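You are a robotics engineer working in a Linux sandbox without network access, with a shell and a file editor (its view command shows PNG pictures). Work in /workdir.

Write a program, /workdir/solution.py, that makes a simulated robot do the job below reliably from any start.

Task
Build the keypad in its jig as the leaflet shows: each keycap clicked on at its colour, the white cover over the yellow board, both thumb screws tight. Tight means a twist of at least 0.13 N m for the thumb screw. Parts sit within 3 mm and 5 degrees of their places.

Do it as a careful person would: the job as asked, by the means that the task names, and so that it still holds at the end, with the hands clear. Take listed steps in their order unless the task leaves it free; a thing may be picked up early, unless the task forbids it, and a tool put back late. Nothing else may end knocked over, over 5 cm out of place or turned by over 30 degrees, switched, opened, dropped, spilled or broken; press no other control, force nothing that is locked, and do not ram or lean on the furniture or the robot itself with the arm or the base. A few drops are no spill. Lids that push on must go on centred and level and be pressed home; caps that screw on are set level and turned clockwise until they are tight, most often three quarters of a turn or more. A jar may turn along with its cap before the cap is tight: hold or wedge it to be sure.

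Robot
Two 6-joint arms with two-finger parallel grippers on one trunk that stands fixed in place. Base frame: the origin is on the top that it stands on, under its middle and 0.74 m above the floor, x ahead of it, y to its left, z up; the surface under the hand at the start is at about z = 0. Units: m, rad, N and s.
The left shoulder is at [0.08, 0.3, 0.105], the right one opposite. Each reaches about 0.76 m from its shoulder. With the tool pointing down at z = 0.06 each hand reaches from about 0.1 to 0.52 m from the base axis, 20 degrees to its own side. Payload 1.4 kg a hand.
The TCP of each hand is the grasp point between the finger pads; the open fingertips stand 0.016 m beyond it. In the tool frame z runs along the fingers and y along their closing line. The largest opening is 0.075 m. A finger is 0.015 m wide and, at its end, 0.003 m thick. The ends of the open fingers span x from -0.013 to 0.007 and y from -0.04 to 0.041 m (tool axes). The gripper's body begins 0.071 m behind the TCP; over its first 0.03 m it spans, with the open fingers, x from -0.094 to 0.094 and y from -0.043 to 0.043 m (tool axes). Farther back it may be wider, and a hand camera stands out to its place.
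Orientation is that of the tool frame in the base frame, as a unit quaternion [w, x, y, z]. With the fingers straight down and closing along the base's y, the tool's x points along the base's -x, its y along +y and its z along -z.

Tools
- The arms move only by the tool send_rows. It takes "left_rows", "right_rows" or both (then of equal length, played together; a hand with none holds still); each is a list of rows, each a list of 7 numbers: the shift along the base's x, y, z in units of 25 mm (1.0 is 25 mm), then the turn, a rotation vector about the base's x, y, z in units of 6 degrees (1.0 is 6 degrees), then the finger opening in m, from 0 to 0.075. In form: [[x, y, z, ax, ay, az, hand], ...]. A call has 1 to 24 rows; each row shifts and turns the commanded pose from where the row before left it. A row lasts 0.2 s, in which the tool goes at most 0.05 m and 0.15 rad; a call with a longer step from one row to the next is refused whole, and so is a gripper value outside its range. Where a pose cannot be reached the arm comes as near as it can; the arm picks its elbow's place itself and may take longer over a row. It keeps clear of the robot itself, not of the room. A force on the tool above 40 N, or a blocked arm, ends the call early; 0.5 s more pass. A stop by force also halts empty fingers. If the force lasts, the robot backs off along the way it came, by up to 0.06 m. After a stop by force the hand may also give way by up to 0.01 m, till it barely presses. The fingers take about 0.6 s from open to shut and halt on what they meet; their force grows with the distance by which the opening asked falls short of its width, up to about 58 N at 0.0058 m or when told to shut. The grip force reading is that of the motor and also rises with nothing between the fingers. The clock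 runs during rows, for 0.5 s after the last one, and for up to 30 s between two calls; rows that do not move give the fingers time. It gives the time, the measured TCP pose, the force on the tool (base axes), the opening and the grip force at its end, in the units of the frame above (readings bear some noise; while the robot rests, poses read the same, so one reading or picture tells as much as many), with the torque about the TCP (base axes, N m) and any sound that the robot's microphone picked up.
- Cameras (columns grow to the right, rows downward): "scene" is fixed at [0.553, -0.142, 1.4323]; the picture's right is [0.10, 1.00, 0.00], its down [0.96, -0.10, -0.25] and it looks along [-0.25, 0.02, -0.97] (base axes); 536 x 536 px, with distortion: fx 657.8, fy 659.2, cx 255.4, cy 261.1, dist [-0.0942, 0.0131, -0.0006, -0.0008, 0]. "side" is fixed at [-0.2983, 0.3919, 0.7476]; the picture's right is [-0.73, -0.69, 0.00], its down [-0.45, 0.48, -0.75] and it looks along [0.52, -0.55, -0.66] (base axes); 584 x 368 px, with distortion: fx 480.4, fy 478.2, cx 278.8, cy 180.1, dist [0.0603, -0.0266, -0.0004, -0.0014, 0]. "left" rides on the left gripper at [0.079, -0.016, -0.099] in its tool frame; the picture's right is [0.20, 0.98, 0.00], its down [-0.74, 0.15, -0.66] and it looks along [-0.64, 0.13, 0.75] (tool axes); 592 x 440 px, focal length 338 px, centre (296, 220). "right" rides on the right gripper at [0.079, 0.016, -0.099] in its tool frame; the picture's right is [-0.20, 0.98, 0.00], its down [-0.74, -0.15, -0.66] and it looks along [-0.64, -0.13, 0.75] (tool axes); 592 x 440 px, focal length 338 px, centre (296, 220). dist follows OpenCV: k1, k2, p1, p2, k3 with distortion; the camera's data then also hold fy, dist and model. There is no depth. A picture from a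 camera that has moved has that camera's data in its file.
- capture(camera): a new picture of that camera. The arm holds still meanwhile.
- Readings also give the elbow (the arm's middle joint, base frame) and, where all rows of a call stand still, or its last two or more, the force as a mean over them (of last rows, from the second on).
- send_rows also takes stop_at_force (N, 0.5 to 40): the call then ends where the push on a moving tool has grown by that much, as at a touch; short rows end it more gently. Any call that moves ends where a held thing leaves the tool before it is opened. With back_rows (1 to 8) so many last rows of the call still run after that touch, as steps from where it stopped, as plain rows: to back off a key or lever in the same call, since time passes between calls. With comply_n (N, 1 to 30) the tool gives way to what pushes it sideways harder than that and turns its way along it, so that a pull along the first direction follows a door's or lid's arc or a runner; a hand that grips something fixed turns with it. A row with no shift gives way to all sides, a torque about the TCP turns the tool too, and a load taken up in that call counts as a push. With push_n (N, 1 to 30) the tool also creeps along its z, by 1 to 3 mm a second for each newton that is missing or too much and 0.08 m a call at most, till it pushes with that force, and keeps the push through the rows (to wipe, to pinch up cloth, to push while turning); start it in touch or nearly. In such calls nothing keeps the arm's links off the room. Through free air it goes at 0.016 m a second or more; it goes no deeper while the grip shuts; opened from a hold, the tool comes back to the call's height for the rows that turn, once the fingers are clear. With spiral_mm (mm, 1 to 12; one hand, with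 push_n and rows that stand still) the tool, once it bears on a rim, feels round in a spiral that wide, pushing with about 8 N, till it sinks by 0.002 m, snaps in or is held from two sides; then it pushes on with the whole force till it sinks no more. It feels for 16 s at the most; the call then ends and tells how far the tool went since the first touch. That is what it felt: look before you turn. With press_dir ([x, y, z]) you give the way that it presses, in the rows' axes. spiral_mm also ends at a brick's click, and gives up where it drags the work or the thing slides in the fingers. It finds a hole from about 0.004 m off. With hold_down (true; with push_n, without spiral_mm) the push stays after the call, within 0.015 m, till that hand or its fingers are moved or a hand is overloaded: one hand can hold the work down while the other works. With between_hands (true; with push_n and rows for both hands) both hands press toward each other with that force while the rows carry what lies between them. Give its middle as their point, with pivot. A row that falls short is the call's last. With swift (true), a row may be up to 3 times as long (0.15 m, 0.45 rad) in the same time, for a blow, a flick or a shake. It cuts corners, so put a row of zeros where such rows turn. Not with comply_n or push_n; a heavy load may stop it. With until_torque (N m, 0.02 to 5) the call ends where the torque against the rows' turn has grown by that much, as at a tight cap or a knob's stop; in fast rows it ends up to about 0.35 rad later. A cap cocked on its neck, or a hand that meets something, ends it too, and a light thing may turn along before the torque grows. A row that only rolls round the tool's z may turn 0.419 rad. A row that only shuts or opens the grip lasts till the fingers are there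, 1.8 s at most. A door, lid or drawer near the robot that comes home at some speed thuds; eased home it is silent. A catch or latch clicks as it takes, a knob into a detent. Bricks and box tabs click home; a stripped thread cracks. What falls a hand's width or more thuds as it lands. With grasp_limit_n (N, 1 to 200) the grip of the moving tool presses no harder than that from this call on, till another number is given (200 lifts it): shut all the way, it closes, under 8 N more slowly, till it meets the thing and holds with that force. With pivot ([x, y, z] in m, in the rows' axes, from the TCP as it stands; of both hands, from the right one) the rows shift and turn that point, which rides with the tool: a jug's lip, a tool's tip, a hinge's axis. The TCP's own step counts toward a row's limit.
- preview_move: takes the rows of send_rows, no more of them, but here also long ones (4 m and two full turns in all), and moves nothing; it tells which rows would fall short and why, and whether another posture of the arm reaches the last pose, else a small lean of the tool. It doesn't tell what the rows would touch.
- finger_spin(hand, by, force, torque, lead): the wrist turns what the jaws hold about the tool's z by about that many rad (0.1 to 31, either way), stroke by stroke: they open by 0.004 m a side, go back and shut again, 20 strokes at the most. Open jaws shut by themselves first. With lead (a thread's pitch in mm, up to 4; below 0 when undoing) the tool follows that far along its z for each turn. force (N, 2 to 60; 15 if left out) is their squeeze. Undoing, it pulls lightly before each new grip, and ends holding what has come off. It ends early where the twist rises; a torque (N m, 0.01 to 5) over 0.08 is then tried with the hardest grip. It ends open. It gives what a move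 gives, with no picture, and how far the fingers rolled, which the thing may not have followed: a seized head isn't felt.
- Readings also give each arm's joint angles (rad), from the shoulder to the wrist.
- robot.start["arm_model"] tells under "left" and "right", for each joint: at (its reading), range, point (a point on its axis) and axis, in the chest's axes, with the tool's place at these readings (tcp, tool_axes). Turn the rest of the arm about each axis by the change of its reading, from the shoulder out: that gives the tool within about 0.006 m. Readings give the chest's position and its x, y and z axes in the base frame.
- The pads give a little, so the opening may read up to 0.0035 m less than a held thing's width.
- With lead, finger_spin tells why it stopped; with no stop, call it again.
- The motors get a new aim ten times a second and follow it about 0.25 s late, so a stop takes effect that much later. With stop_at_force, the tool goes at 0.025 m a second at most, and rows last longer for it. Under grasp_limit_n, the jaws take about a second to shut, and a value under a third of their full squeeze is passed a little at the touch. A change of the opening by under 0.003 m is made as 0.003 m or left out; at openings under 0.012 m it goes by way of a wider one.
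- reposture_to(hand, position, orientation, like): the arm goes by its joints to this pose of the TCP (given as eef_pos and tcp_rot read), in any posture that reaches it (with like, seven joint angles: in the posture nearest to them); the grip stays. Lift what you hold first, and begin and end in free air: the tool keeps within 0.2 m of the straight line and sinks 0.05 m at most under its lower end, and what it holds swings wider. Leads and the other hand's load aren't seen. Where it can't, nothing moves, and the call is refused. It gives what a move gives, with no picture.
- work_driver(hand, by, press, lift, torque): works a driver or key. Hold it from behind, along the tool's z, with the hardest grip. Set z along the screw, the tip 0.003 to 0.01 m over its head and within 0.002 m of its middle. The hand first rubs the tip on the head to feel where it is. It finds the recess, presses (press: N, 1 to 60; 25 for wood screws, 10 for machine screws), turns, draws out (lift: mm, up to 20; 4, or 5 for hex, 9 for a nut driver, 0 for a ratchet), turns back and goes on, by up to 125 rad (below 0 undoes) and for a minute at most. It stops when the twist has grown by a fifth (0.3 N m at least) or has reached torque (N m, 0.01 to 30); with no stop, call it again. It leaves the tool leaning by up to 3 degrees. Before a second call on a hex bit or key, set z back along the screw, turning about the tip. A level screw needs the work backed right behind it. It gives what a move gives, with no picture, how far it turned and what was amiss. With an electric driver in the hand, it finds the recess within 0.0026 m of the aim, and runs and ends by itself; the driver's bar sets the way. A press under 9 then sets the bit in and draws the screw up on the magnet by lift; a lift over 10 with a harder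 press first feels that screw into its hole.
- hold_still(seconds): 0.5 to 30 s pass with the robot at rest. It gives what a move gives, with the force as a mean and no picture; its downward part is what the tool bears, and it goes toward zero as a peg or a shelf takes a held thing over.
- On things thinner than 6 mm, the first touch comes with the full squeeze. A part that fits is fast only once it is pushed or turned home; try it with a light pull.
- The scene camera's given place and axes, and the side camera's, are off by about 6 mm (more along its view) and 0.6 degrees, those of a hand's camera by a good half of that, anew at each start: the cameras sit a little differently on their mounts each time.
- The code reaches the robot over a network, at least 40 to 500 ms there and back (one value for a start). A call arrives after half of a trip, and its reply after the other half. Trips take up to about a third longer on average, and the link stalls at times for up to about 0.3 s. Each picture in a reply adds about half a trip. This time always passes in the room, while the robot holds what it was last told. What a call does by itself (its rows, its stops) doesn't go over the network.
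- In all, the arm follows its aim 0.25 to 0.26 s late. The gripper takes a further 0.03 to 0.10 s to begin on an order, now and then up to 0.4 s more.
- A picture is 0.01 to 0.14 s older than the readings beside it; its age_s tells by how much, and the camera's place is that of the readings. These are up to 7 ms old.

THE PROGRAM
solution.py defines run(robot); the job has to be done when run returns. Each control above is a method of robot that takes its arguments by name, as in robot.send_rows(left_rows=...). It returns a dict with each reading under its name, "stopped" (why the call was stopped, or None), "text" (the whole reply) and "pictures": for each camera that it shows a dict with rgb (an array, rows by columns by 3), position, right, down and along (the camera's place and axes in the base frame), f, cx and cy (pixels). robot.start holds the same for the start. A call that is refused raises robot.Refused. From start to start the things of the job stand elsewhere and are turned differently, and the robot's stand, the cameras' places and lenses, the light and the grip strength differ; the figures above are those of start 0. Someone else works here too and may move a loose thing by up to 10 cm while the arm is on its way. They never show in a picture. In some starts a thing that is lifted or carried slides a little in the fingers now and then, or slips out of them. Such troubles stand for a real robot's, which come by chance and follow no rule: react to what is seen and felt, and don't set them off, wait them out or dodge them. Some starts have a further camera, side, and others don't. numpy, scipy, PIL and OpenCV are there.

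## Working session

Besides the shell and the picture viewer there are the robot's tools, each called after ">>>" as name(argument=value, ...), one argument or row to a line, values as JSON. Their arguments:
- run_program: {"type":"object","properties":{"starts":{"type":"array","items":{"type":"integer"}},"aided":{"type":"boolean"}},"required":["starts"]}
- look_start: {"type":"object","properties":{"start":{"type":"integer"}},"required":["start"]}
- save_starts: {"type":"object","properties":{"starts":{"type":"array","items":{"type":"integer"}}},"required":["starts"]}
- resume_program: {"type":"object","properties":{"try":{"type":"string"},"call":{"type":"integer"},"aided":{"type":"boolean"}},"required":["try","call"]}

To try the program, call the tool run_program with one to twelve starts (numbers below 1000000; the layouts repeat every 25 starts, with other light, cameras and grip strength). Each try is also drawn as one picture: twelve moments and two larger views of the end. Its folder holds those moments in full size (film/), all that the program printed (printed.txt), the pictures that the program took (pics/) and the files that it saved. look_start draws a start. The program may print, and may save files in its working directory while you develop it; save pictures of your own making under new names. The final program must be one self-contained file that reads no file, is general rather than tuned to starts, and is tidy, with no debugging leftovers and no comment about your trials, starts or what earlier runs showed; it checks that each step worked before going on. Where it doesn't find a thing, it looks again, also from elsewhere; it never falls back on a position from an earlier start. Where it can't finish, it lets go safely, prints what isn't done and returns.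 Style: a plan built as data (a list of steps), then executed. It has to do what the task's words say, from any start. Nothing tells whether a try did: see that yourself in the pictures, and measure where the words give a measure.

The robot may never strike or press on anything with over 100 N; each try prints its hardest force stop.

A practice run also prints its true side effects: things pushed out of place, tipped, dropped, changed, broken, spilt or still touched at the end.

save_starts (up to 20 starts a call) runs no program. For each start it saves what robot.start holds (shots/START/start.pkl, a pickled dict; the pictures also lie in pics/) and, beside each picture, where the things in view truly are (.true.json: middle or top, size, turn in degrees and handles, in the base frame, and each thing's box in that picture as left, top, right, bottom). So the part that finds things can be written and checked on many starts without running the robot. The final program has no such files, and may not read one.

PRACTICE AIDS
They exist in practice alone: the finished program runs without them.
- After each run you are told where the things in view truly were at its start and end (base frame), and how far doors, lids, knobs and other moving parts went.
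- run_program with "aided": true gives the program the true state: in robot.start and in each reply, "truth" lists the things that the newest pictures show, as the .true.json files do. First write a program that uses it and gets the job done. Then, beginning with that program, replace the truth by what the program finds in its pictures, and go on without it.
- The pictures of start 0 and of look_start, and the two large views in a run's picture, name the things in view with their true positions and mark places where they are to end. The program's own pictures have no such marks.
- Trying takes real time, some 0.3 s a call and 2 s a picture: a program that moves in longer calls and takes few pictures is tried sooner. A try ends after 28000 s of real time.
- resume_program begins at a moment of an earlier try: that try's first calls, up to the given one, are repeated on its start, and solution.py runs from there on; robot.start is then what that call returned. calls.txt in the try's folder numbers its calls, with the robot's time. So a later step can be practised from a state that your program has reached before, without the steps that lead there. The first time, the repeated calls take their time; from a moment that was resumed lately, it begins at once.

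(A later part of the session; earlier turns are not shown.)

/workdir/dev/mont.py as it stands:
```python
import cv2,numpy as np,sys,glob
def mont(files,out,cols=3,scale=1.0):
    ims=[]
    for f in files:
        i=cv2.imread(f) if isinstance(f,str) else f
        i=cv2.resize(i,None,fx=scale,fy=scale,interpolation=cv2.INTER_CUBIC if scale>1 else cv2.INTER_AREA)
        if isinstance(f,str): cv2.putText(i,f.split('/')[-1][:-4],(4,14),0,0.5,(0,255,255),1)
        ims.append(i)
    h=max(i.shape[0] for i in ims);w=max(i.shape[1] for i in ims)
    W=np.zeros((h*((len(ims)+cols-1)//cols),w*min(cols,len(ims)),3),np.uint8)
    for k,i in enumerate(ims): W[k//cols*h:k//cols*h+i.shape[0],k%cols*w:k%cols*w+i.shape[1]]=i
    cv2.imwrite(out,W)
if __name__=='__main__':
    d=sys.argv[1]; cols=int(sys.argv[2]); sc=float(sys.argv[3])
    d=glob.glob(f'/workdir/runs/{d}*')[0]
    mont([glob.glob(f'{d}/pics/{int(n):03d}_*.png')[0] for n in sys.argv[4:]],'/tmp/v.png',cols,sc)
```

```bash
mkdir -p /workdir/src && cd /workdir && cat > src/10_geometry.py <<'E'
# ---------------------------------------------------------------- geometry

MM = 0.001
UP = np.array([0.0, 0.0, 1.0])
norm = np.linalg.norm


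def unit(v):
    return v / norm(v, axis=-1, keepdims=True)


def turn(vector):
    return Rotation.from_rotvec(vector).as_matrix()


def turn_of(matrix):
    return Rotation.from_matrix(matrix).as_rotvec()


def pose(position=(0, 0, 0), rotation=None):
    T = np.eye(4)
    T[:3, 3] = position
    if rotation is not None:
        T[:3, :3] = rotation
    return T


def flat(x, y, yaw=0.0, z=0.0):
    """The pose of something that lies level."""
    return pose((x, y, z), turn(UP * yaw))


def inverse(T):
    return pose(-T[:3, :3].T @ T[:3, 3], T[:3, :3].T)


def apply(T, points):
    return np.asarray(points) @ T[:3, :3].T + T[:3, 3]


def heading(T):
    return np.arctan2(T[1, 0], T[0, 0])


def tilt(T):
    return np.arccos(np.clip(T[2, 2], -1, 1))


def wrap(angle):
    return (angle + np.pi) % (2 * np.pi) - np.pi


def nudged(T, step):
    """T shifted and turned about its own origin by a six-vector in the parent's axes."""
    return pose(T[:3, 3] + step[:3], turn(step[3:]) @ T[:3, :3])


def difference(A, B):
    """The six-vector that nudges B into A."""
    return np.r_[A[:3, 3] - B[:3, 3], turn_of(A[:3, :3] @ B[:3, :3].T)]


def shifted(T, offset):
    return pose(T[:3, 3] + offset, T[:3, :3])


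def spread(metres, degrees):
    """The information matrix of a pose that is known to within so much."""
    return np.diag(np.r_[np.ones(3) * metres, np.ones(3) * np.radians(degrees)] ** -2.0)


E
cat > src/20_shapes.py <<'E'
# ---------------------------------------------------------------- shapes

COLOURS = dict(
    wood=(195, 160, 132), plate=(125, 125, 125), guide=(55, 85, 145), stop=(180, 48, 42),
    case=(72, 72, 76), floor=(55, 55, 59), brass=(170, 125, 35), hole=(45, 38, 32),
    yellow=(210, 162, 20), white=(222, 218, 212), steel=(135, 130, 126), stem=(205, 198, 182),
    red=(190, 50, 45), green=(48, 135, 65), blue=(48, 85, 175), orange=(222, 115, 38),
    black=(40, 38, 38), mint=(60, 160, 90), finger=(48, 45, 42))
PALETTE = np.array(list(COLOURS.values()), float)
MATERIAL = {name: i for i, name in enumerate(COLOURS)}


def box(x, y, length, width, low, high, corner=0.0):
    """The corners of an upright block, with its vertical edges rounded."""
    steps = np.radians([0, 45, 90] if corner else [45])
    outline = [(x + sx * (length / 2 - corner + corner * np.cos(a)), y + sy * (width / 2 - corner + corner * np.sin(a)))
               for sx in (-1, 1) for sy in (-1, 1) for a in steps]
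    return np.array([(u, v, z) for u, v in outline for z in (low, high)])


def lathe(x, y, *rings, sides=20):
    """The corners of an upright round body, from its (diameter, height) rings."""
    angles = np.arange(sides) * 2 * np.pi / sides
    return np.array([(x + d / 2 * np.cos(a), y + d / 2 * np.sin(a), z) for d, z in rings for a in angles])


class Shape:
    """Convex solids, given as (corners in mm, material), with sample points along their edges."""

    def __init__(self, solids, spacing=2.5):
        self.solids, self.planes, self.balls, self.materials = solids, [], [], []
        self.corners = np.vstack([corners for corners, _ in solids]) * MM
        ends, share, normals, first = [], [], [], 0
        for corners, material in solids:
            hull = ConvexHull(corners * MM)
            middle = corners.mean(0) * MM
            self.planes.append(np.unique(hull.equations.round(7), axis=0))
            self.balls.append((middle, norm(corners * MM - middle, axis=1).max()))
            self.materials.append(MATERIAL[material])
            thin = np.ptp(corners[:, 2]) < 0.3
            for face, others in enumerate(hull.neighbors):
                for k, other in enumerate(others):
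                    a, b = hull.equations[face, :3], hull.equations[other, :3]
                    if other < face or a @ b > 0.9999 or (thin and max(a[2], b[2]) < 0.9):
                        continue
                    i, j = np.delete(hull.simplices[face], k)
                    count = max(1, round(norm(corners[i] - corners[j]) / spacing))
                    for t in (np.arange(count) + 0.5) / count:
                        ends.append((first + i, first + j))
                        share.append(t)
                        normals.append((a, b))
            first += len(corners)
        self.ends, self.share, self.normals = np.array(ends), np.array(share)[:, None], np.array(normals)
        a, b = self.corners[self.ends[:, 0]], self.corners[self.ends[:, 1]]
        self.points, self.tangents = a + (b - a) * self.share, unit(b - a)
        self.sharp = (self.normals[:, 0] * self.normals[:, 1]).sum(1) < 0.6

    def cast(self, eye, rays):
        """Distance, material (-1 for none) and normal of what each unit ray meets first."""
        depth, material, normal = np.full(len(rays), np.inf), np.full(len(rays), -1), np.tile(UP, (len(rays), 1))
        for planes, (middle, radius), paint in zip(self.planes, self.balls, self.materials):
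            near = np.flatnonzero((middle - eye) @ (middle - eye) - (rays @ (middle - eye)) ** 2 <= radius ** 2)
            if not len(near):
                continue
            slope = rays[near] @ planes[:, :3].T
            reach = -(planes[:, :3] @ eye + planes[:, 3]) / np.where(slope == 0, 1e-12, slope)
            entry = np.where(slope < 0, reach, -np.inf)
            face, enter = entry.argmax(1), entry.max(1)
            hit = (enter < np.where(slope < 0, np.inf, reach).min(1)) & (enter > 0) & (enter < depth[near])
            near = near[hit]
            depth[near], material[near], normal[near] = enter[hit], paint, planes[face[hit], :3]
        return depth, material, normal


E
cat > src/30_vision.py <<'E'
# ---------------------------------------------------------------- pictures

OPPONENT = np.array([[0.17, 0.22, 0.11], [0.8, -0.8, 0.0], [0.35, 0.35, -0.7]])


def tone(rgb):
    """Brightness and two hues; differences of it do not depend on the light's strength or cast."""
    return np.log(rgb + 14.0) @ OPPONENT.T


def likeness(seen, expected):
    return 2 * (seen * expected).sum(-1) / ((seen ** 2).sum(-1) + (expected ** 2).sum(-1) + 1e-9)


class View:
    """A picture with its lens and its camera's pose."""

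    def __init__(self, picture):
        self.rgb = np.asarray(picture["rgb"], np.float32)
        axes = np.array([picture["right"], picture["down"], picture["along"]], float).T
        self.T = pose(picture["position"], Rotation.from_matrix(axes).as_matrix())
        self.focal = np.array([picture["f"], picture.get("fy", picture["f"])])
        self.centre = np.array([picture["cx"], picture["cy"]]) - 0.5
        self.dist = np.array(picture.get("dist", np.zeros(5)), float)
        self.free = np.zeros(self.rgb.shape[:2], np.uint8)
        self.free[3:-3, 3:-3] = 1

    def pixels(self, points):
        """Where points, given in the camera's axes, show."""
        xy = np.clip(points[..., :2] / np.maximum(points[..., 2:], 1e-3), -9, 9)
        if self.dist.any():
            k1, k2, p1, p2, k3 = self.dist
            x, y, r2 = xy[..., 0], xy[..., 1], np.minimum((xy ** 2).sum(-1), 2.5)
            gain = 1 + r2 * (k1 + r2 * (k2 + r2 * k3))
            xy = np.stack([x * gain + 2 * p1 * x * y + p2 * (r2 + 2 * x * x),
                           y * gain + p1 * (r2 + 2 * y * y) + 2 * p2 * x * y], -1)
        return xy * self.focal + self.centre

    def shows(self, pixels):
        u, v = np.moveaxis(np.rint(pixels).astype(int), -1, 0)
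        return self.free[np.clip(v, 0, self.free.shape[0] - 1), np.clip(u, 0, self.free.shape[1] - 1)] > 0

    def sample(self, pixels):
        grid = pixels.reshape(len(pixels), -1, 2).astype(np.float32)
        colours = cv2.remap(self.rgb, grid, None, cv2.INTER_LINEAR, borderMode=cv2.BORDER_REPLICATE)
        return colours.reshape(pixels.shape[:-1] + (3,))


class Outline:
    """The edges that a shape at a pose (in the camera's axes) should show, with their changes of colour."""

    def __init__(self, view, shape, T, ground="wood", gap=1.5, most=700):
        self.view, eye = view, inverse(T)[:3, 3]
        facing = ((eye - shape.points)[:, None] * shape.normals).sum(-1) > 0
        seen = apply(T, shape.points)
        index = np.flatnonzero(((facing[:, 0] != facing[:, 1]) | (facing.all(1) & shape.sharp))
                               & (seen[:, 2] > 0.02) & view.shows(view.pixels(seen)))
        index = index[np.random.default_rng(0).permutation(len(index))[:3 * most]]
        points, tangents = shape.points[index], shape.tangents[index]
        rays, far = unit(points - eye), norm(points - eye, axis=1)
        across = np.cross(rays, tangents)
        side = across / (norm(across, axis=1, keepdims=True) + 1e-9) * gap / view.focal[0]
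        depth, material, normal = shape.cast(eye, np.vstack([rays, unit(rays + side), unit(rays - side)]))
        colour = PALETTE[np.where(material < 0, MATERIAL[ground], material)] * (0.62 + 0.38 * normal[:, 2:].clip(0))
        _, one, other = np.split(tone(colour), 3)
        keep = np.flatnonzero((depth[:len(index)] > far - 0.0004) & (norm(one - other, axis=1) > 0.12)
                              & (norm(across, axis=1) > 0.25))[:most]
        self.index, self.points, self.change = index[keep], points[keep], (one - other)[keep]
        self.materials = material.reshape(3, -1)[1:, keep].T
        self.tangents, self.side = tangents[keep], (side * far[:, None])[keep]

    def project(self, T):
        """The pixels of the edge points and the normals of the edges there."""
        at, ahead, beside = (self.view.pixels(apply(T, self.points + d)) for d in (0, self.tangents * 1e-4, self.side))
        normal = unit((ahead - at)[:, ::-1] * [1, -1] + 1e-12)
        return at, normal * np.sign(((beside - at) * normal).sum(1))[:, None]

    def search(self, T, reach):
        """For each point: how far along its normal the picture has such an edge, and how alike that is."""
        at, normal = self.project(T)
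        steps, rows = np.arange(-reach - 2, reach + 3), np.arange(len(at))
        line = at[:, None] + steps[:, None] * normal[:, None]
        along = (normal[:, ::-1] * [1, -1])[:, None]
        profile = sum(self.view.sample(line + k * along) for k in (-0.8, 0.8)) / 2
        ahead, behind = (profile[:, 3:-1] + profile[:, 4:]) / 2, (profile[:, 1:-3] + profile[:, :-4]) / 2
        alike = likeness(tone(ahead) - tone(behind), self.change[:, None])
        weights = (self.change @ OPPONENT)[:, None] / ((ahead + behind) / 2 + 14)
        slope = profile[:, 2:] - profile[:, :-2]
        before, here, after = ((s * weights).sum(-1) for s in (slope[:, :-2], slope[:, 1:-1], slope[:, 2:]))
        alike *= (here >= before) & (here > after) & (here > 0) & self.view.shows(line[:, 2:-2])
        best = (alike * np.exp(-0.5 * (steps[2:-2] / reach) ** 2)).argmax(1)
        before, here, after = before[rows, best], here[rows, best], after[rows, best]
        offset = steps[2:-2][best] + np.clip(0.5 * (before - after) / np.minimum(before - 2 * here + after, -1e-9), -1, 1)
        return at, normal, offset, np.where(alike[rows, best] > 0.3, alike[rows, best], 0)

    def gradient(self, T, normal):
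        """How a nudge of the pose moves each point along its normal, in pixels."""
        points = apply(T, self.points)
        pull = normal * self.view.focal / points[:, 2:]
        pull = np.c_[pull, -(pull * points[:, :2]).sum(1) / points[:, 2]]
        return np.c_[pull, np.cross(points - T[:3, 3], pull)]


@dataclass
class Fit:
    T: np.ndarray
    information: np.ndarray
    score: float = 0.0
    count: int = 0


def fit(view, shape, T, prior, ground="wood", reaches=(8, 5, 3, 2, 2), expected=None):
    """Refine a shape's pose in the camera's axes; the score is the share of its edges that are found."""
    expected = T if expected is None else expected
    for n, reach in enumerate(reaches):
        if n in (0, len(reaches) - 2):
            outline = Outline(view, shape, T, ground)
        if len(outline.points) < 8:
            return Fit(T, np.zeros((6, 6)))
        _, normal, offset, alike = outline.search(T, reach)
        J, step = outline.gradient(T, normal), np.zeros(6)
        trust = alike * np.minimum(norm(outline.change, axis=1) / 0.5, 1) * min(1.0, 150 / len(alike)) / 0.6 ** 2
        for scale in (reach / 1.5, reach / 2.5, reach / 3.5, reach / 3.5):
            weight = trust / (1 + ((offset - J @ step) / scale) ** 2) ** 2
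            information = J.T @ (J * weight[:, None])
            step = np.linalg.solve(information + prior, J.T @ (weight * offset) + prior @ difference(expected, T))
        T = nudged(T, step)
    found = (alike > 0) & (abs(offset - J @ step) < 1.0)
    strength = np.minimum(norm(outline.change, axis=1), 0.6)
    return Fit(T, information, float(strength @ found / strength.sum()), int(found.sum()))


def best_shifts(view, shape, T, reach, ground="wood"):
    """Slide the shape's outline over the picture: the pose where it matches best, and how well."""
    outline = Outline(view, shape, T, ground, gap=2.0, most=160)
    if len(outline.points) < 8:
        return T, 0.0
    if not hasattr(view, "tones"):
        view.tones = tone(cv2.GaussianBlur(view.rgb, (0, 0), 1.2)).astype(np.float32)
    at, normal = outline.project(T)
    steps = np.arange(-reach, reach + 1, 2.0)
    shifts = np.stack(np.meshgrid(steps, steps), -1).reshape(-1, 2)
    grid = (at[:, None] + shifts).astype(np.float32)
    one, other = (cv2.remap(view.tones, grid + np.float32(k * normal[:, None]), None, cv2.INTER_LINEAR,
                            borderMode=cv2.BORDER_REPLICATE) for k in (2.5, -2.5))
    alike = likeness(one - other, outline.change[:, None].astype(np.float32)).clip(0) ** 2
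    score = np.where(view.shows(grid), alike, 0.1).mean(0)
    best = (score * (1 - 0.15 * (shifts ** 2).sum(1) / reach ** 2)).argmax()
    middle = apply(T, outline.points).mean(0)
    goal = middle + np.r_[shifts[best] / view.focal * middle[2], 0]
    return pose(rotation=turn(np.cross(unit(middle), unit(goal)))) @ T, float(score[best])


E
cat > src/00_head.py <<'E'
from dataclasses import dataclass

import cv2
import numpy as np
from scipy.spatial import ConvexHull
from scipy.spatial.transform import Rotation

E
cat > dev/base.py <<'E'
import glob,json,pickle,sys,os
for _f in ('00_head','10_geometry','20_shapes','30_vision'):
    exec(compile(open(f'/workdir/src/{_f}.py').read(),_f,'exec'))
from mont import mont
np.set_printoptions(precision=2,suppress=True,linewidth=170)
def loadpic(f):
    j=json.load(open(f[:-4]+'.json')); j['rgb']=cv2.imread(f)[:,:,::-1].copy(); return j
def draw(view,items,scale=2,gamma=1.0,crop=None):
    im=(255*(view.rgb/255)**gamma).astype(np.uint8)[:,:,::-1]
    im=cv2.resize(im,None,fx=scale,fy=scale,interpolation=cv2.INTER_CUBIC)
    for it in items:
        sh,T=it[:2]; o=Outline(view,sh,T,*it[2:],most=2000)
        if len(o.points)==0: continue
        at,n,off,al=o.search(T,2)
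        for p,f,a in zip(at,off,al):
            q=(p+0.5)*scale-0.5
            cv2.circle(im,(int(q[0]*16),int(q[1]*16)),int(7*scale),(0,255,0) if a>0 and abs(f)<1 else (255,0,255),-1,cv2.LINE_AA,4)
    if crop: im=im[int(crop[1]*scale):int(crop[3]*scale),int(crop[0]*scale):int(crop[2]*scale)]
    return im
E
cat > dev/models.py <<'E'
from base import *
KEYS=['red','green','blue','orange','black']
P=dict(
board=dict(x0=-74.5,pitch=32,y=12.3,sql=21,sqw=18,sw=12.5,swh=3.6,stem=4.0,stemh=9.5,hx=88.5,hy=-14,hd=4.6,cx=75.5,cy=3,cl=8,cw=26,ch=8,th=1.6),
cover=dict(x0=-74.5,pitch=32,y=12.3,hd=17,sx=106,sd=6.8,stl=22,stw=3,h=23,w=56),
jig=dict(L=300,W=100,h=6,gx=95,gy=29,gl=30,gw=9,gh=10,ch=3,sx=123,sl=52,ey=20,el=13,bx=142,by=42,px=0),
case=dict(h=12,wall=3,px=89,py=14.5,pd=9,ph=13,bx=106,bd=12,bh=31,bi=6,pind=3.6,pinh=19,w=56))
def board(p):
    # origin: top face
    S=[(box(0,0,190,46,-1.6,0),'yellow'),(box(p['cx'],p['cy'],p['cl'],p['cw'],0,p['ch']),'mint')]
    for i,c in enumerate(KEYS):
        for s in(-1,1):
            x,y=p['x0']+i*p['pitch'],s*p['y']
            S+=[(box(x,y,p['sql'],p['sqw'],0,0.02,1.5),c),(box(x,y,p['sw'],p['sw'],0,p['swh']-0.05),'black'),(box(x,y,p['sw'],p['sw'],p['swh']-0.05,p['swh']),'steel'),(lathe(x,y,(p['stem'],p['swh']),(p['stem'],p['stemh']-1.5),(p['stem']-1.5,p['stemh']),sides=8),'stem')]
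    for s in(-1,1): S.append((lathe(s*p['hx'],p['hy'],(p['hd'],0),(p['hd'],0.02),sides=12),'hole'))
    return S
def cover(p):
    S=[(box(0,0,244,p['w'],-p['h'],0,4),'white')]
    for i,c in enumerate(KEYS):
        x=p['x0']+i*p['pitch']
        S.append((box(x,0,p['stl'],p['stw'],0,0.02),c))
        for s in(-1,1): S.append((lathe(x,s*p['y'],(p['hd'],0),(p['hd'],0.02)),'hole'))
    for s in(-1,1): S.append((lathe(s*p['sx'],0,(p['sd'],0),(p['sd'],0.02),sides=12),'hole'))
    return S
def wedge(along,length,inner,p,axis):
    s=np.sign(inner); a=abs(inner)
    prof=[(a,0),(a,p['gh']-p.get('cz',p['ch'])),(a+p['ch'],p['gh']),(a+p['gw'],p['gh']),(a+p['gw'],0)]
    v=np.array([(along+e*length/2,s*u,z) for e in(-1,1) for u,z in prof])
    return v if axis==0 else v[:,[1,0,2]]
def jig(p):
    S=[(box(p['px'],0,p['L'],p['W'],-p['h'],0),'plate'),(wedge(0,p['sl'],-p['sx'],p,1),'stop')]
    for s in(-1,1):
        S.append((wedge(s*p['ey'],p['el'],p['sx'],p,1),'guide'))
        for t in(-1,1): S.append((wedge(t*p['gx'],p['gl'],s*p['gy'],p,0),'guide'))
    return S
def case(p):
    w=p['wall']; W=p['w']
    S=[(box(0,0,244,W,0,2.5,4),'floor')]
    for s in(-1,1):
        S+=[(box(0,s*(W/2-w/2),238,w,0,p['h']),'case'),(box(s*(122-w/2),0,w,W-6,0,p['h']),'case')]
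        S+=[(lathe(s*p['bx'],0,(p['bd'],2),(p['bd'],p['bh']-0.1)),'case'),(lathe(s*p['bx'],0,(p['bd'],p['bh']-0.1),(p['bd'],p['bh'])),'brass'),(lathe(s*p['bx'],0,(p['bi'],p['bh']),(p['bi'],p['bh']+0.02),sides=12),'hole')]
        for x in(-1,0,1): S.append((lathe(x*p['px'],s*p['py'],(p['pd'],2),(p['pd'],p['ph']),sides=16),'case'))
    return S
BUILD=dict(board=board,cover=cover,jig=jig,case=case)
WORLD=dict(board=flat(0.274,0.174,np.radians(-94),0.0146),cover=flat(0.471,0.225,np.radians(29),0.023),case=flat(0.152-0.0065*np.cos(np.radians(98))*0,-0.003-0.006,np.radians(98),0),jig=flat(0.338,-0.13,np.radians(-90.5),0.006))
def closed_mask(v,side):
    poly=np.array([(295,160),(322,160),(345,215),(420,300),(440,350),(440,410),(520,420),(520,440),(120,440),(120,350),(195,335),(200,290),(275,210)])
    if side=='right': poly=poly*[-1,1]+[603,0]
    cv2.fillPoly(v.free,[poly.astype(np.int32)],0)
E
cat > /tmp/t1.py <<'E'
import sys,time; sys.path.insert(0,'/workdir/dev')
from models import *
SH={k:Shape(BUILD[k](P[k])) for k in P}
res=[];ims=[]
for f in sorted(glob.glob('runs/006*/pics/*.png'))[4:-2]:
    v=View(loadpic(f)); side='left' if 'left' in f else 'right'; closed_mask(v,side); items=[]
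    for k in SH:
        T0=inverse(v.T)@WORLD[k]
        if len(Outline(v,SH[k],T0).points)<120 or norm(T0[:3,3])>0.3: continue
        t=time.time(); best=None
        for dz in(0.95,1,1.05):
          for dy in (-3,0,3):
            T=inverse(v.T)@WORLD[k]@flat(0,0,np.radians(dy)); T[:3,3]*=dz
            T,s=best_shifts(v,SH[k],T,40)
            if best is None or s>best[1]: best=(T,s)
        r=fit(v,SH[k],best[0],spread(0.02,5),reaches=(10,8,6,4,3,2,2))
        C=WORLD[k]@inverse(r.T); d=difference(C,v.T)
        print(f[-13:-4],k,round(best[1],2),round(r.score,2),r.count,(d[:3]*1000).round(1),np.degrees(d[3:]).round(1),round(time.time()-t,1))
        res.append((f,k,r.T,r.score)); items.append((SH[k],r.T))
    if items: ims.append(draw(v,items,2)); cv2.imwrite('/tmp/o_'+f.split('/')[-1],ims[-1])
pickle.dump(res,open('/tmp/res.pkl','wb'))
E
python3 /tmp/t1.py
```

```text
/003_left board 0.37 0.67 462 [-5.8 -5.8 -7.9] [-0.6 -4.5 -0.7] 0.3
/006_left board 0.36 0.56 383 [-4.4 -3.8 -7.1] [-0.1 -4.6 -0.9] 0.3
/008_left board 0.4 0.55 377 [-7.8 -7.5 -7.7] [-1.3 -4.5 -0.6] 0.2
/011_left board 0.44 0.61 426 [-7.9 -8.7 -4.4] [-1.3 -3.4 -0.6] 0.2
/011_left cover 0.44 0.9 172 [-9.1 -9.  -4.1] [-1.  -3.7 -0.6] 0.2
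/013_left board 0.52 0.68 393 [-12.  -10.2   0.6] [ 0.2 -4.8 -0.6] 0.2
/013_left cover 0.42 0.88 180 [-9.2 -8.4 -0.5] [-0.6 -3.9 -0.8] 0.2
/015_left board 0.44 0.58 273 [-13.6  -7.5  -1.9] [-1.9 -4.3 -0.7] 0.2
/015_left case 0.53 0.79 327 [-13.   -8.7   1.3] [-1.1 -4.2 -0.4] 0.2
/019_left board 0.32 0.64 433 [-3.5 -2.6 -4.4] [ 0.3 -4.3 -0.7] 0.2
/023_left cover 0.35 0.88 516 [-7.3 -9.3 -4.8] [ 0.7 -4.1 -0.2] 0.2
/025_left cover 0.34 0.91 512 [ -8.2 -10.2  -4.8] [ 0.5 -4.  -0.4] 0.2
/027_left cover 0.39 0.96 530 [-7.4 -9.3 -1.8] [ 1.  -3.7 -0.4] 0.2
/030_left cover 0.56 0.95 236 [-3.7 -6.5 -7.8] [ 0.8 -3.8 -0.8] 0.2
/032_left cover 0.51 0.9 191 [-2.9 -3.9 -7.1] [ 0.8 -3.7 -0.5] 0.2
/034_left cover 0.43 0.91 509 [-5.5 -1.9 -1.7] [ 0.9 -3.9 -0.9] 0.2
/038_left case 0.41 0.84 575 [ -9.2 -12.8  -8.4] [-2.  -2.7 -0.6] 0.2
/040_left board 0.36 0.66 333 [ -7.6 -12.3  -9.2] [-1.4 -3.6 -0.5] 0.2
/040_left case 0.42 0.73 426 [ -6.4 -10.8  -6.2] [-1.8 -2.6 -0.7] 0.2
/043_left case 0.38 0.68 472 [ -8.2 -12.6  -7.3] [-2.  -2.1 -0.2] 0.3
/045_left case 0.39 0.78 304 [ -8.7 -14.9  -9.4] [-1.6 -1.9  0. ] 0.2
/047_left board 0.26 0.56 101 [-17.1  -2.7 -13.2] [-4.1 -4.3 -1.8] 0.2
/047_left case 0.42 0.55 179 [-15.4  -1.5  -8.4] [-2.1 -2.5 -0.3] 0.2
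/050_left jig 0.47 0.67 239 [ -9.9  -8.1 -12.2] [-2.4 -2.8 -1.2] 0.2
/050_left case 0.42 0.73 110 [-13.4  -0.4 -19.1] [-6.2 -2.6 -1.6] 0.2
/052_left case 0.32 0.45 295 [-4.4 -0.7  4.8] [-1.5  0.2 -1.5] 0.2
/055_left case 0.39 0.84 434 [-22.1 -10.1  -2.8] [-2.3 -3.4 -0.1] 0.2
/059_left jig 0.43 0.65 439 [ -7.1 -13.9 -11. ] [-1.  -4.3 -0.7] 0.2
/061_left jig 0.51 0.65 249 [ -9.  -11.2  -6.9] [-1.1 -4.2 -0.5] 0.2
/061_left case 0.55 0.89 105 [ -7.6 -33.7   8.9] [ 3.5 -5.2 -4.1] 0.2
/064_left jig 0.46 0.69 333 [ -7.8 -17.2  -4.8] [-0.5 -3.5 -0.3] 0.2
/066_left board 0.13 0.17 27 [-2.3 17.1 -4.2] [ 1.1 -4.3 -1.7] 0.2
/066_left jig 0.36 0.62 165 [ -2.4 -10.2 -11.6] [-0.7 -3.9 -0.9] 0.2
071_right jig 0.37 0.74 486 [ 7.7 -1.5 -0.4] [ 0.8  1.6 -1.7] 0.2
074_right jig 0.31 0.55 209 [ 6.7 -3.9  2. ] [ 1.9  1.4 -1.4] 0.2
076_right jig 0.24 0.7 396 [ 4.3 -1.7 -3.1] [ 1.1  1.8 -2. ] 0.2
078_right jig 0.29 0.73 181 [ 2.7 -0.6 -5.1] [ 0.7  1.8 -1.9] 0.3
081_right jig 0.33 0.66 155 [ 5.2 -3.  -5.3] [-0.3  1.8 -1.7] 0.3
083_right jig 0.29 0.5 171 [ 8.  -3.  -2.8] [ 0.3  1.7 -1.7] 0.3
086_right jig 0.36 0.7 167 [ 6.6 -4.6 -9.4] [-0.9  3.3 -1.8] 0.3
086_right case 0.69 0.94 389 [  1.2 -12.6  -0.1] [ 0.2  1.4 -2.3] 0.3
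090_right case 0.36 0.83 584 [ 5.9 -1.7 -0.2] [-0.9  2.6 -1.3] 0.3
092_right jig 0.53 0.8 211 [ 8.4 -2.6 -6.5] [-0.9  1.9 -1.5] 0.2
092_right case 0.28 0.77 520 [ 3.7 -0.5  0.2] [-2.1  2.8 -1.8] 0.3
095_right board 0.32 0.55 288 [-1.5  0.6 -5.3] [-2.6  0.9 -2.4] 0.3
095_right case 0.44 0.52 85 [-2.9 23.8  1.9] [-8.7 -0.2 -1.3] 0.2
097_right case 0.31 0.76 486 [-5.9  5.7 -3.7] [-6.   0.6 -1.3] 0.3
```

```bash
cd /workdir && cat > dev/ba.py <<'E'
from models import *
def ba(k,obs,p,free,iters=6,build=None,ground='wood',verbose=True):
    build=build or BUILD[k]
    obs=[list(o) for o in obs]
    for it in range(iters):
        sh=Shape(build(p),spacing=2.0)
        D=[]
        for n in free:
            q=dict(p);q[n]+=0.01
            V=np.vstack([c for c,_ in build(q)])*MM; dV=(V-sh.corners)/0.01
            D.append(dV[sh.ends[:,0]]*(1-sh.share)+dV[sh.ends[:,1]]*sh.share)
        D=np.array(D); H=np.eye(len(free))*0.3; g=np.zeros(len(free)); reach=[5,4,3,3,2,2,2,2,2,2][it]; sc=[]
        for o in obs:
            v=o[0]; r=fit(v,sh,o[1],spread(0.02,5),ground,reaches=(reach,reach,2)); o[1]=T=r.T; sc.append(r.score)
            ol=Outline(v,sh,T,ground,most=2000); at,n,off,al=ol.search(T,reach); J=ol.gradient(T,n)
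            Jp=np.einsum('kni,ni->nk',D[:,ol.index]@T[:3,:3].T,J[:,:3])
            w=al/(1+(off/(reach/2.5))**2)**2
            A=J.T@(J*w[:,None])+spread(0.02,5); B=J.T@(Jp*w[:,None])
            H+=Jp.T@(Jp*w[:,None])-B.T@np.linalg.solve(A,B); g+=Jp.T@(w*off)-B.T@np.linalg.solve(A,J.T@(w*off))
        d=np.linalg.solve(H,g)*1.3
        for n,x in zip(free,d): p[n]=round(p[n]+float(x),2)
    if verbose: print(k,p,'score',np.round(np.mean(sc),3),'sd',dict(zip(free,np.sqrt(np.diag(np.linalg.inv(H))).round(2).tolist())))
    return obs
if __name__=='__main__':
    res=pickle.load(open('/tmp/res.pkl','rb')); out={}
    for k in sys.argv[1:]:
        obs=[]
        for f,kk,T,s in res:
            if kk==k and s>0.5:
                v=View(loadpic(f)); closed_mask(v,'left' if 'left' in f else 'right'); obs.append((v,T,f))
        free=[n for n in P[k] if n not in dict(board=['th'],cover=['h','w'],jig=['px','L'],case=['w'])[k]]
        obs=ba(k,obs,P[k],free,8)
        sh=Shape(BUILD[k](P[k]),spacing=1.5)
        for o in obs: cv2.imwrite(f'/tmp/o_{k}_'+o[2].split('/')[-1],draw(o[0],[(sh,o[1])],3,gamma=0.6 if k=='case' else 1,crop=(0,0,592,260)))
        pickle.dump((P[k],[(o[2],o[1]) for o in obs]),open(f'/tmp/ba_{k}.pkl','wb'))
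E
sed -i "s/gh=10,ch=3,/gh=10,ch=3,cz=3,/" dev/models.py; time python3 dev/ba.py board cover jig case; python3 -c "
import cv2,numpy as np
cv2.imwrite('/tmp/v.png',np.vstack([cv2.imread(f'/tmp/o_{n}.png')[:,200:1700] for n in ['jig_059_left','case_092_right']]))"
```

```text
board {'x0': -74.11, 'pitch': 32.16, 'y': 12.54, 'sql': 21.31, 'sqw': 18.03, 'sw': 11.83, 'swh': 3.89, 'stem': 4.29, 'stemh': 8.64, 'hx': 88.27, 'hy': -14.26, 'hd': 3.73, 'cx': 76.44, 'cy': 2.81, 'cl': 8.76, 'cw': 25.82, 'ch': 9.76, 'th': 1.6} score 0.726 sd {'x0': 0.08, 'pitch': 0.02, 'y': 0.02, 'sql': 0.05, 'sqw': 0.05, 'sw': 0.02, 'swh': 0.04, 'stem': 0.13, 'stemh': 0.14, 'hx': 0.13, 'hy': 0.13, 'hd': 0.17, 'cx': 0.09, 'cy': 0.12, 'cl': 0.09, 'cw': 0.2, 'ch': 0.15}
cover {'x0': -73.98, 'pitch': 31.96, 'y': 12.46, 'hd': 16.58, 'sx': 105.88, 'sd': 6.63, 'stl': 21.68, 'stw': 3.03, 'h': 23, 'w': 56} score 0.939 sd {'x0': 0.08, 'pitch': 0.02, 'y': 0.03, 'hd': 0.04, 'sx': 0.08, 'sd': 0.1, 'stl': 0.11, 'stw': 0.05}
jig {'L': 300, 'W': 99.3, 'h': 7.77, 'gx': 95.27, 'gy': 28.88, 'gl': 29.78, 'gw': 9.72, 'gh': 7.88, 'ch': 2.6, 'cz': 1.37, 'sx': 123.08, 'sl': 49.6, 'ey': 18.09, 'el': 13.76, 'bx': 142.0, 'by': 42.0, 'px': 0} score 0.823 sd {'W': 0.1, 'h': 0.15, 'gx': 0.06, 'gy': 0.05, 'gl': 0.07, 'gw': 0.04, 'gh': 0.07, 'ch': 0.51, 'cz': 0.15, 'sx': 0.06, 'sl': 0.14, 'ey': 0.05, 'el': 0.11, 'bx': 1.83, 'by': 1.83}
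case {'h': 11.43, 'wall': 3.16, 'px': 88.65, 'py': 15.67, 'pd': 8.6, 'ph': 13.88, 'bx': 105.86, 'bd': 12.21, 'bh': 29.76, 'bi': 5.15, 'pind': 3.6, 'pinh': 19.0, 'w': 56} score 0.808 sd {'h': 0.1, 'wall': 0.03, 'px': 0.14, 'py': 0.11, 'pd': 0.2, 'ph': 0.24, 'bx': 0.07, 'bd': 0.08, 'bh': 0.18, 'bi': 0.15, 'pind': 1.83, 'pinh': 1.83}
real	0m8.648s
user	0m8.759s
sys	0m0.106s
```

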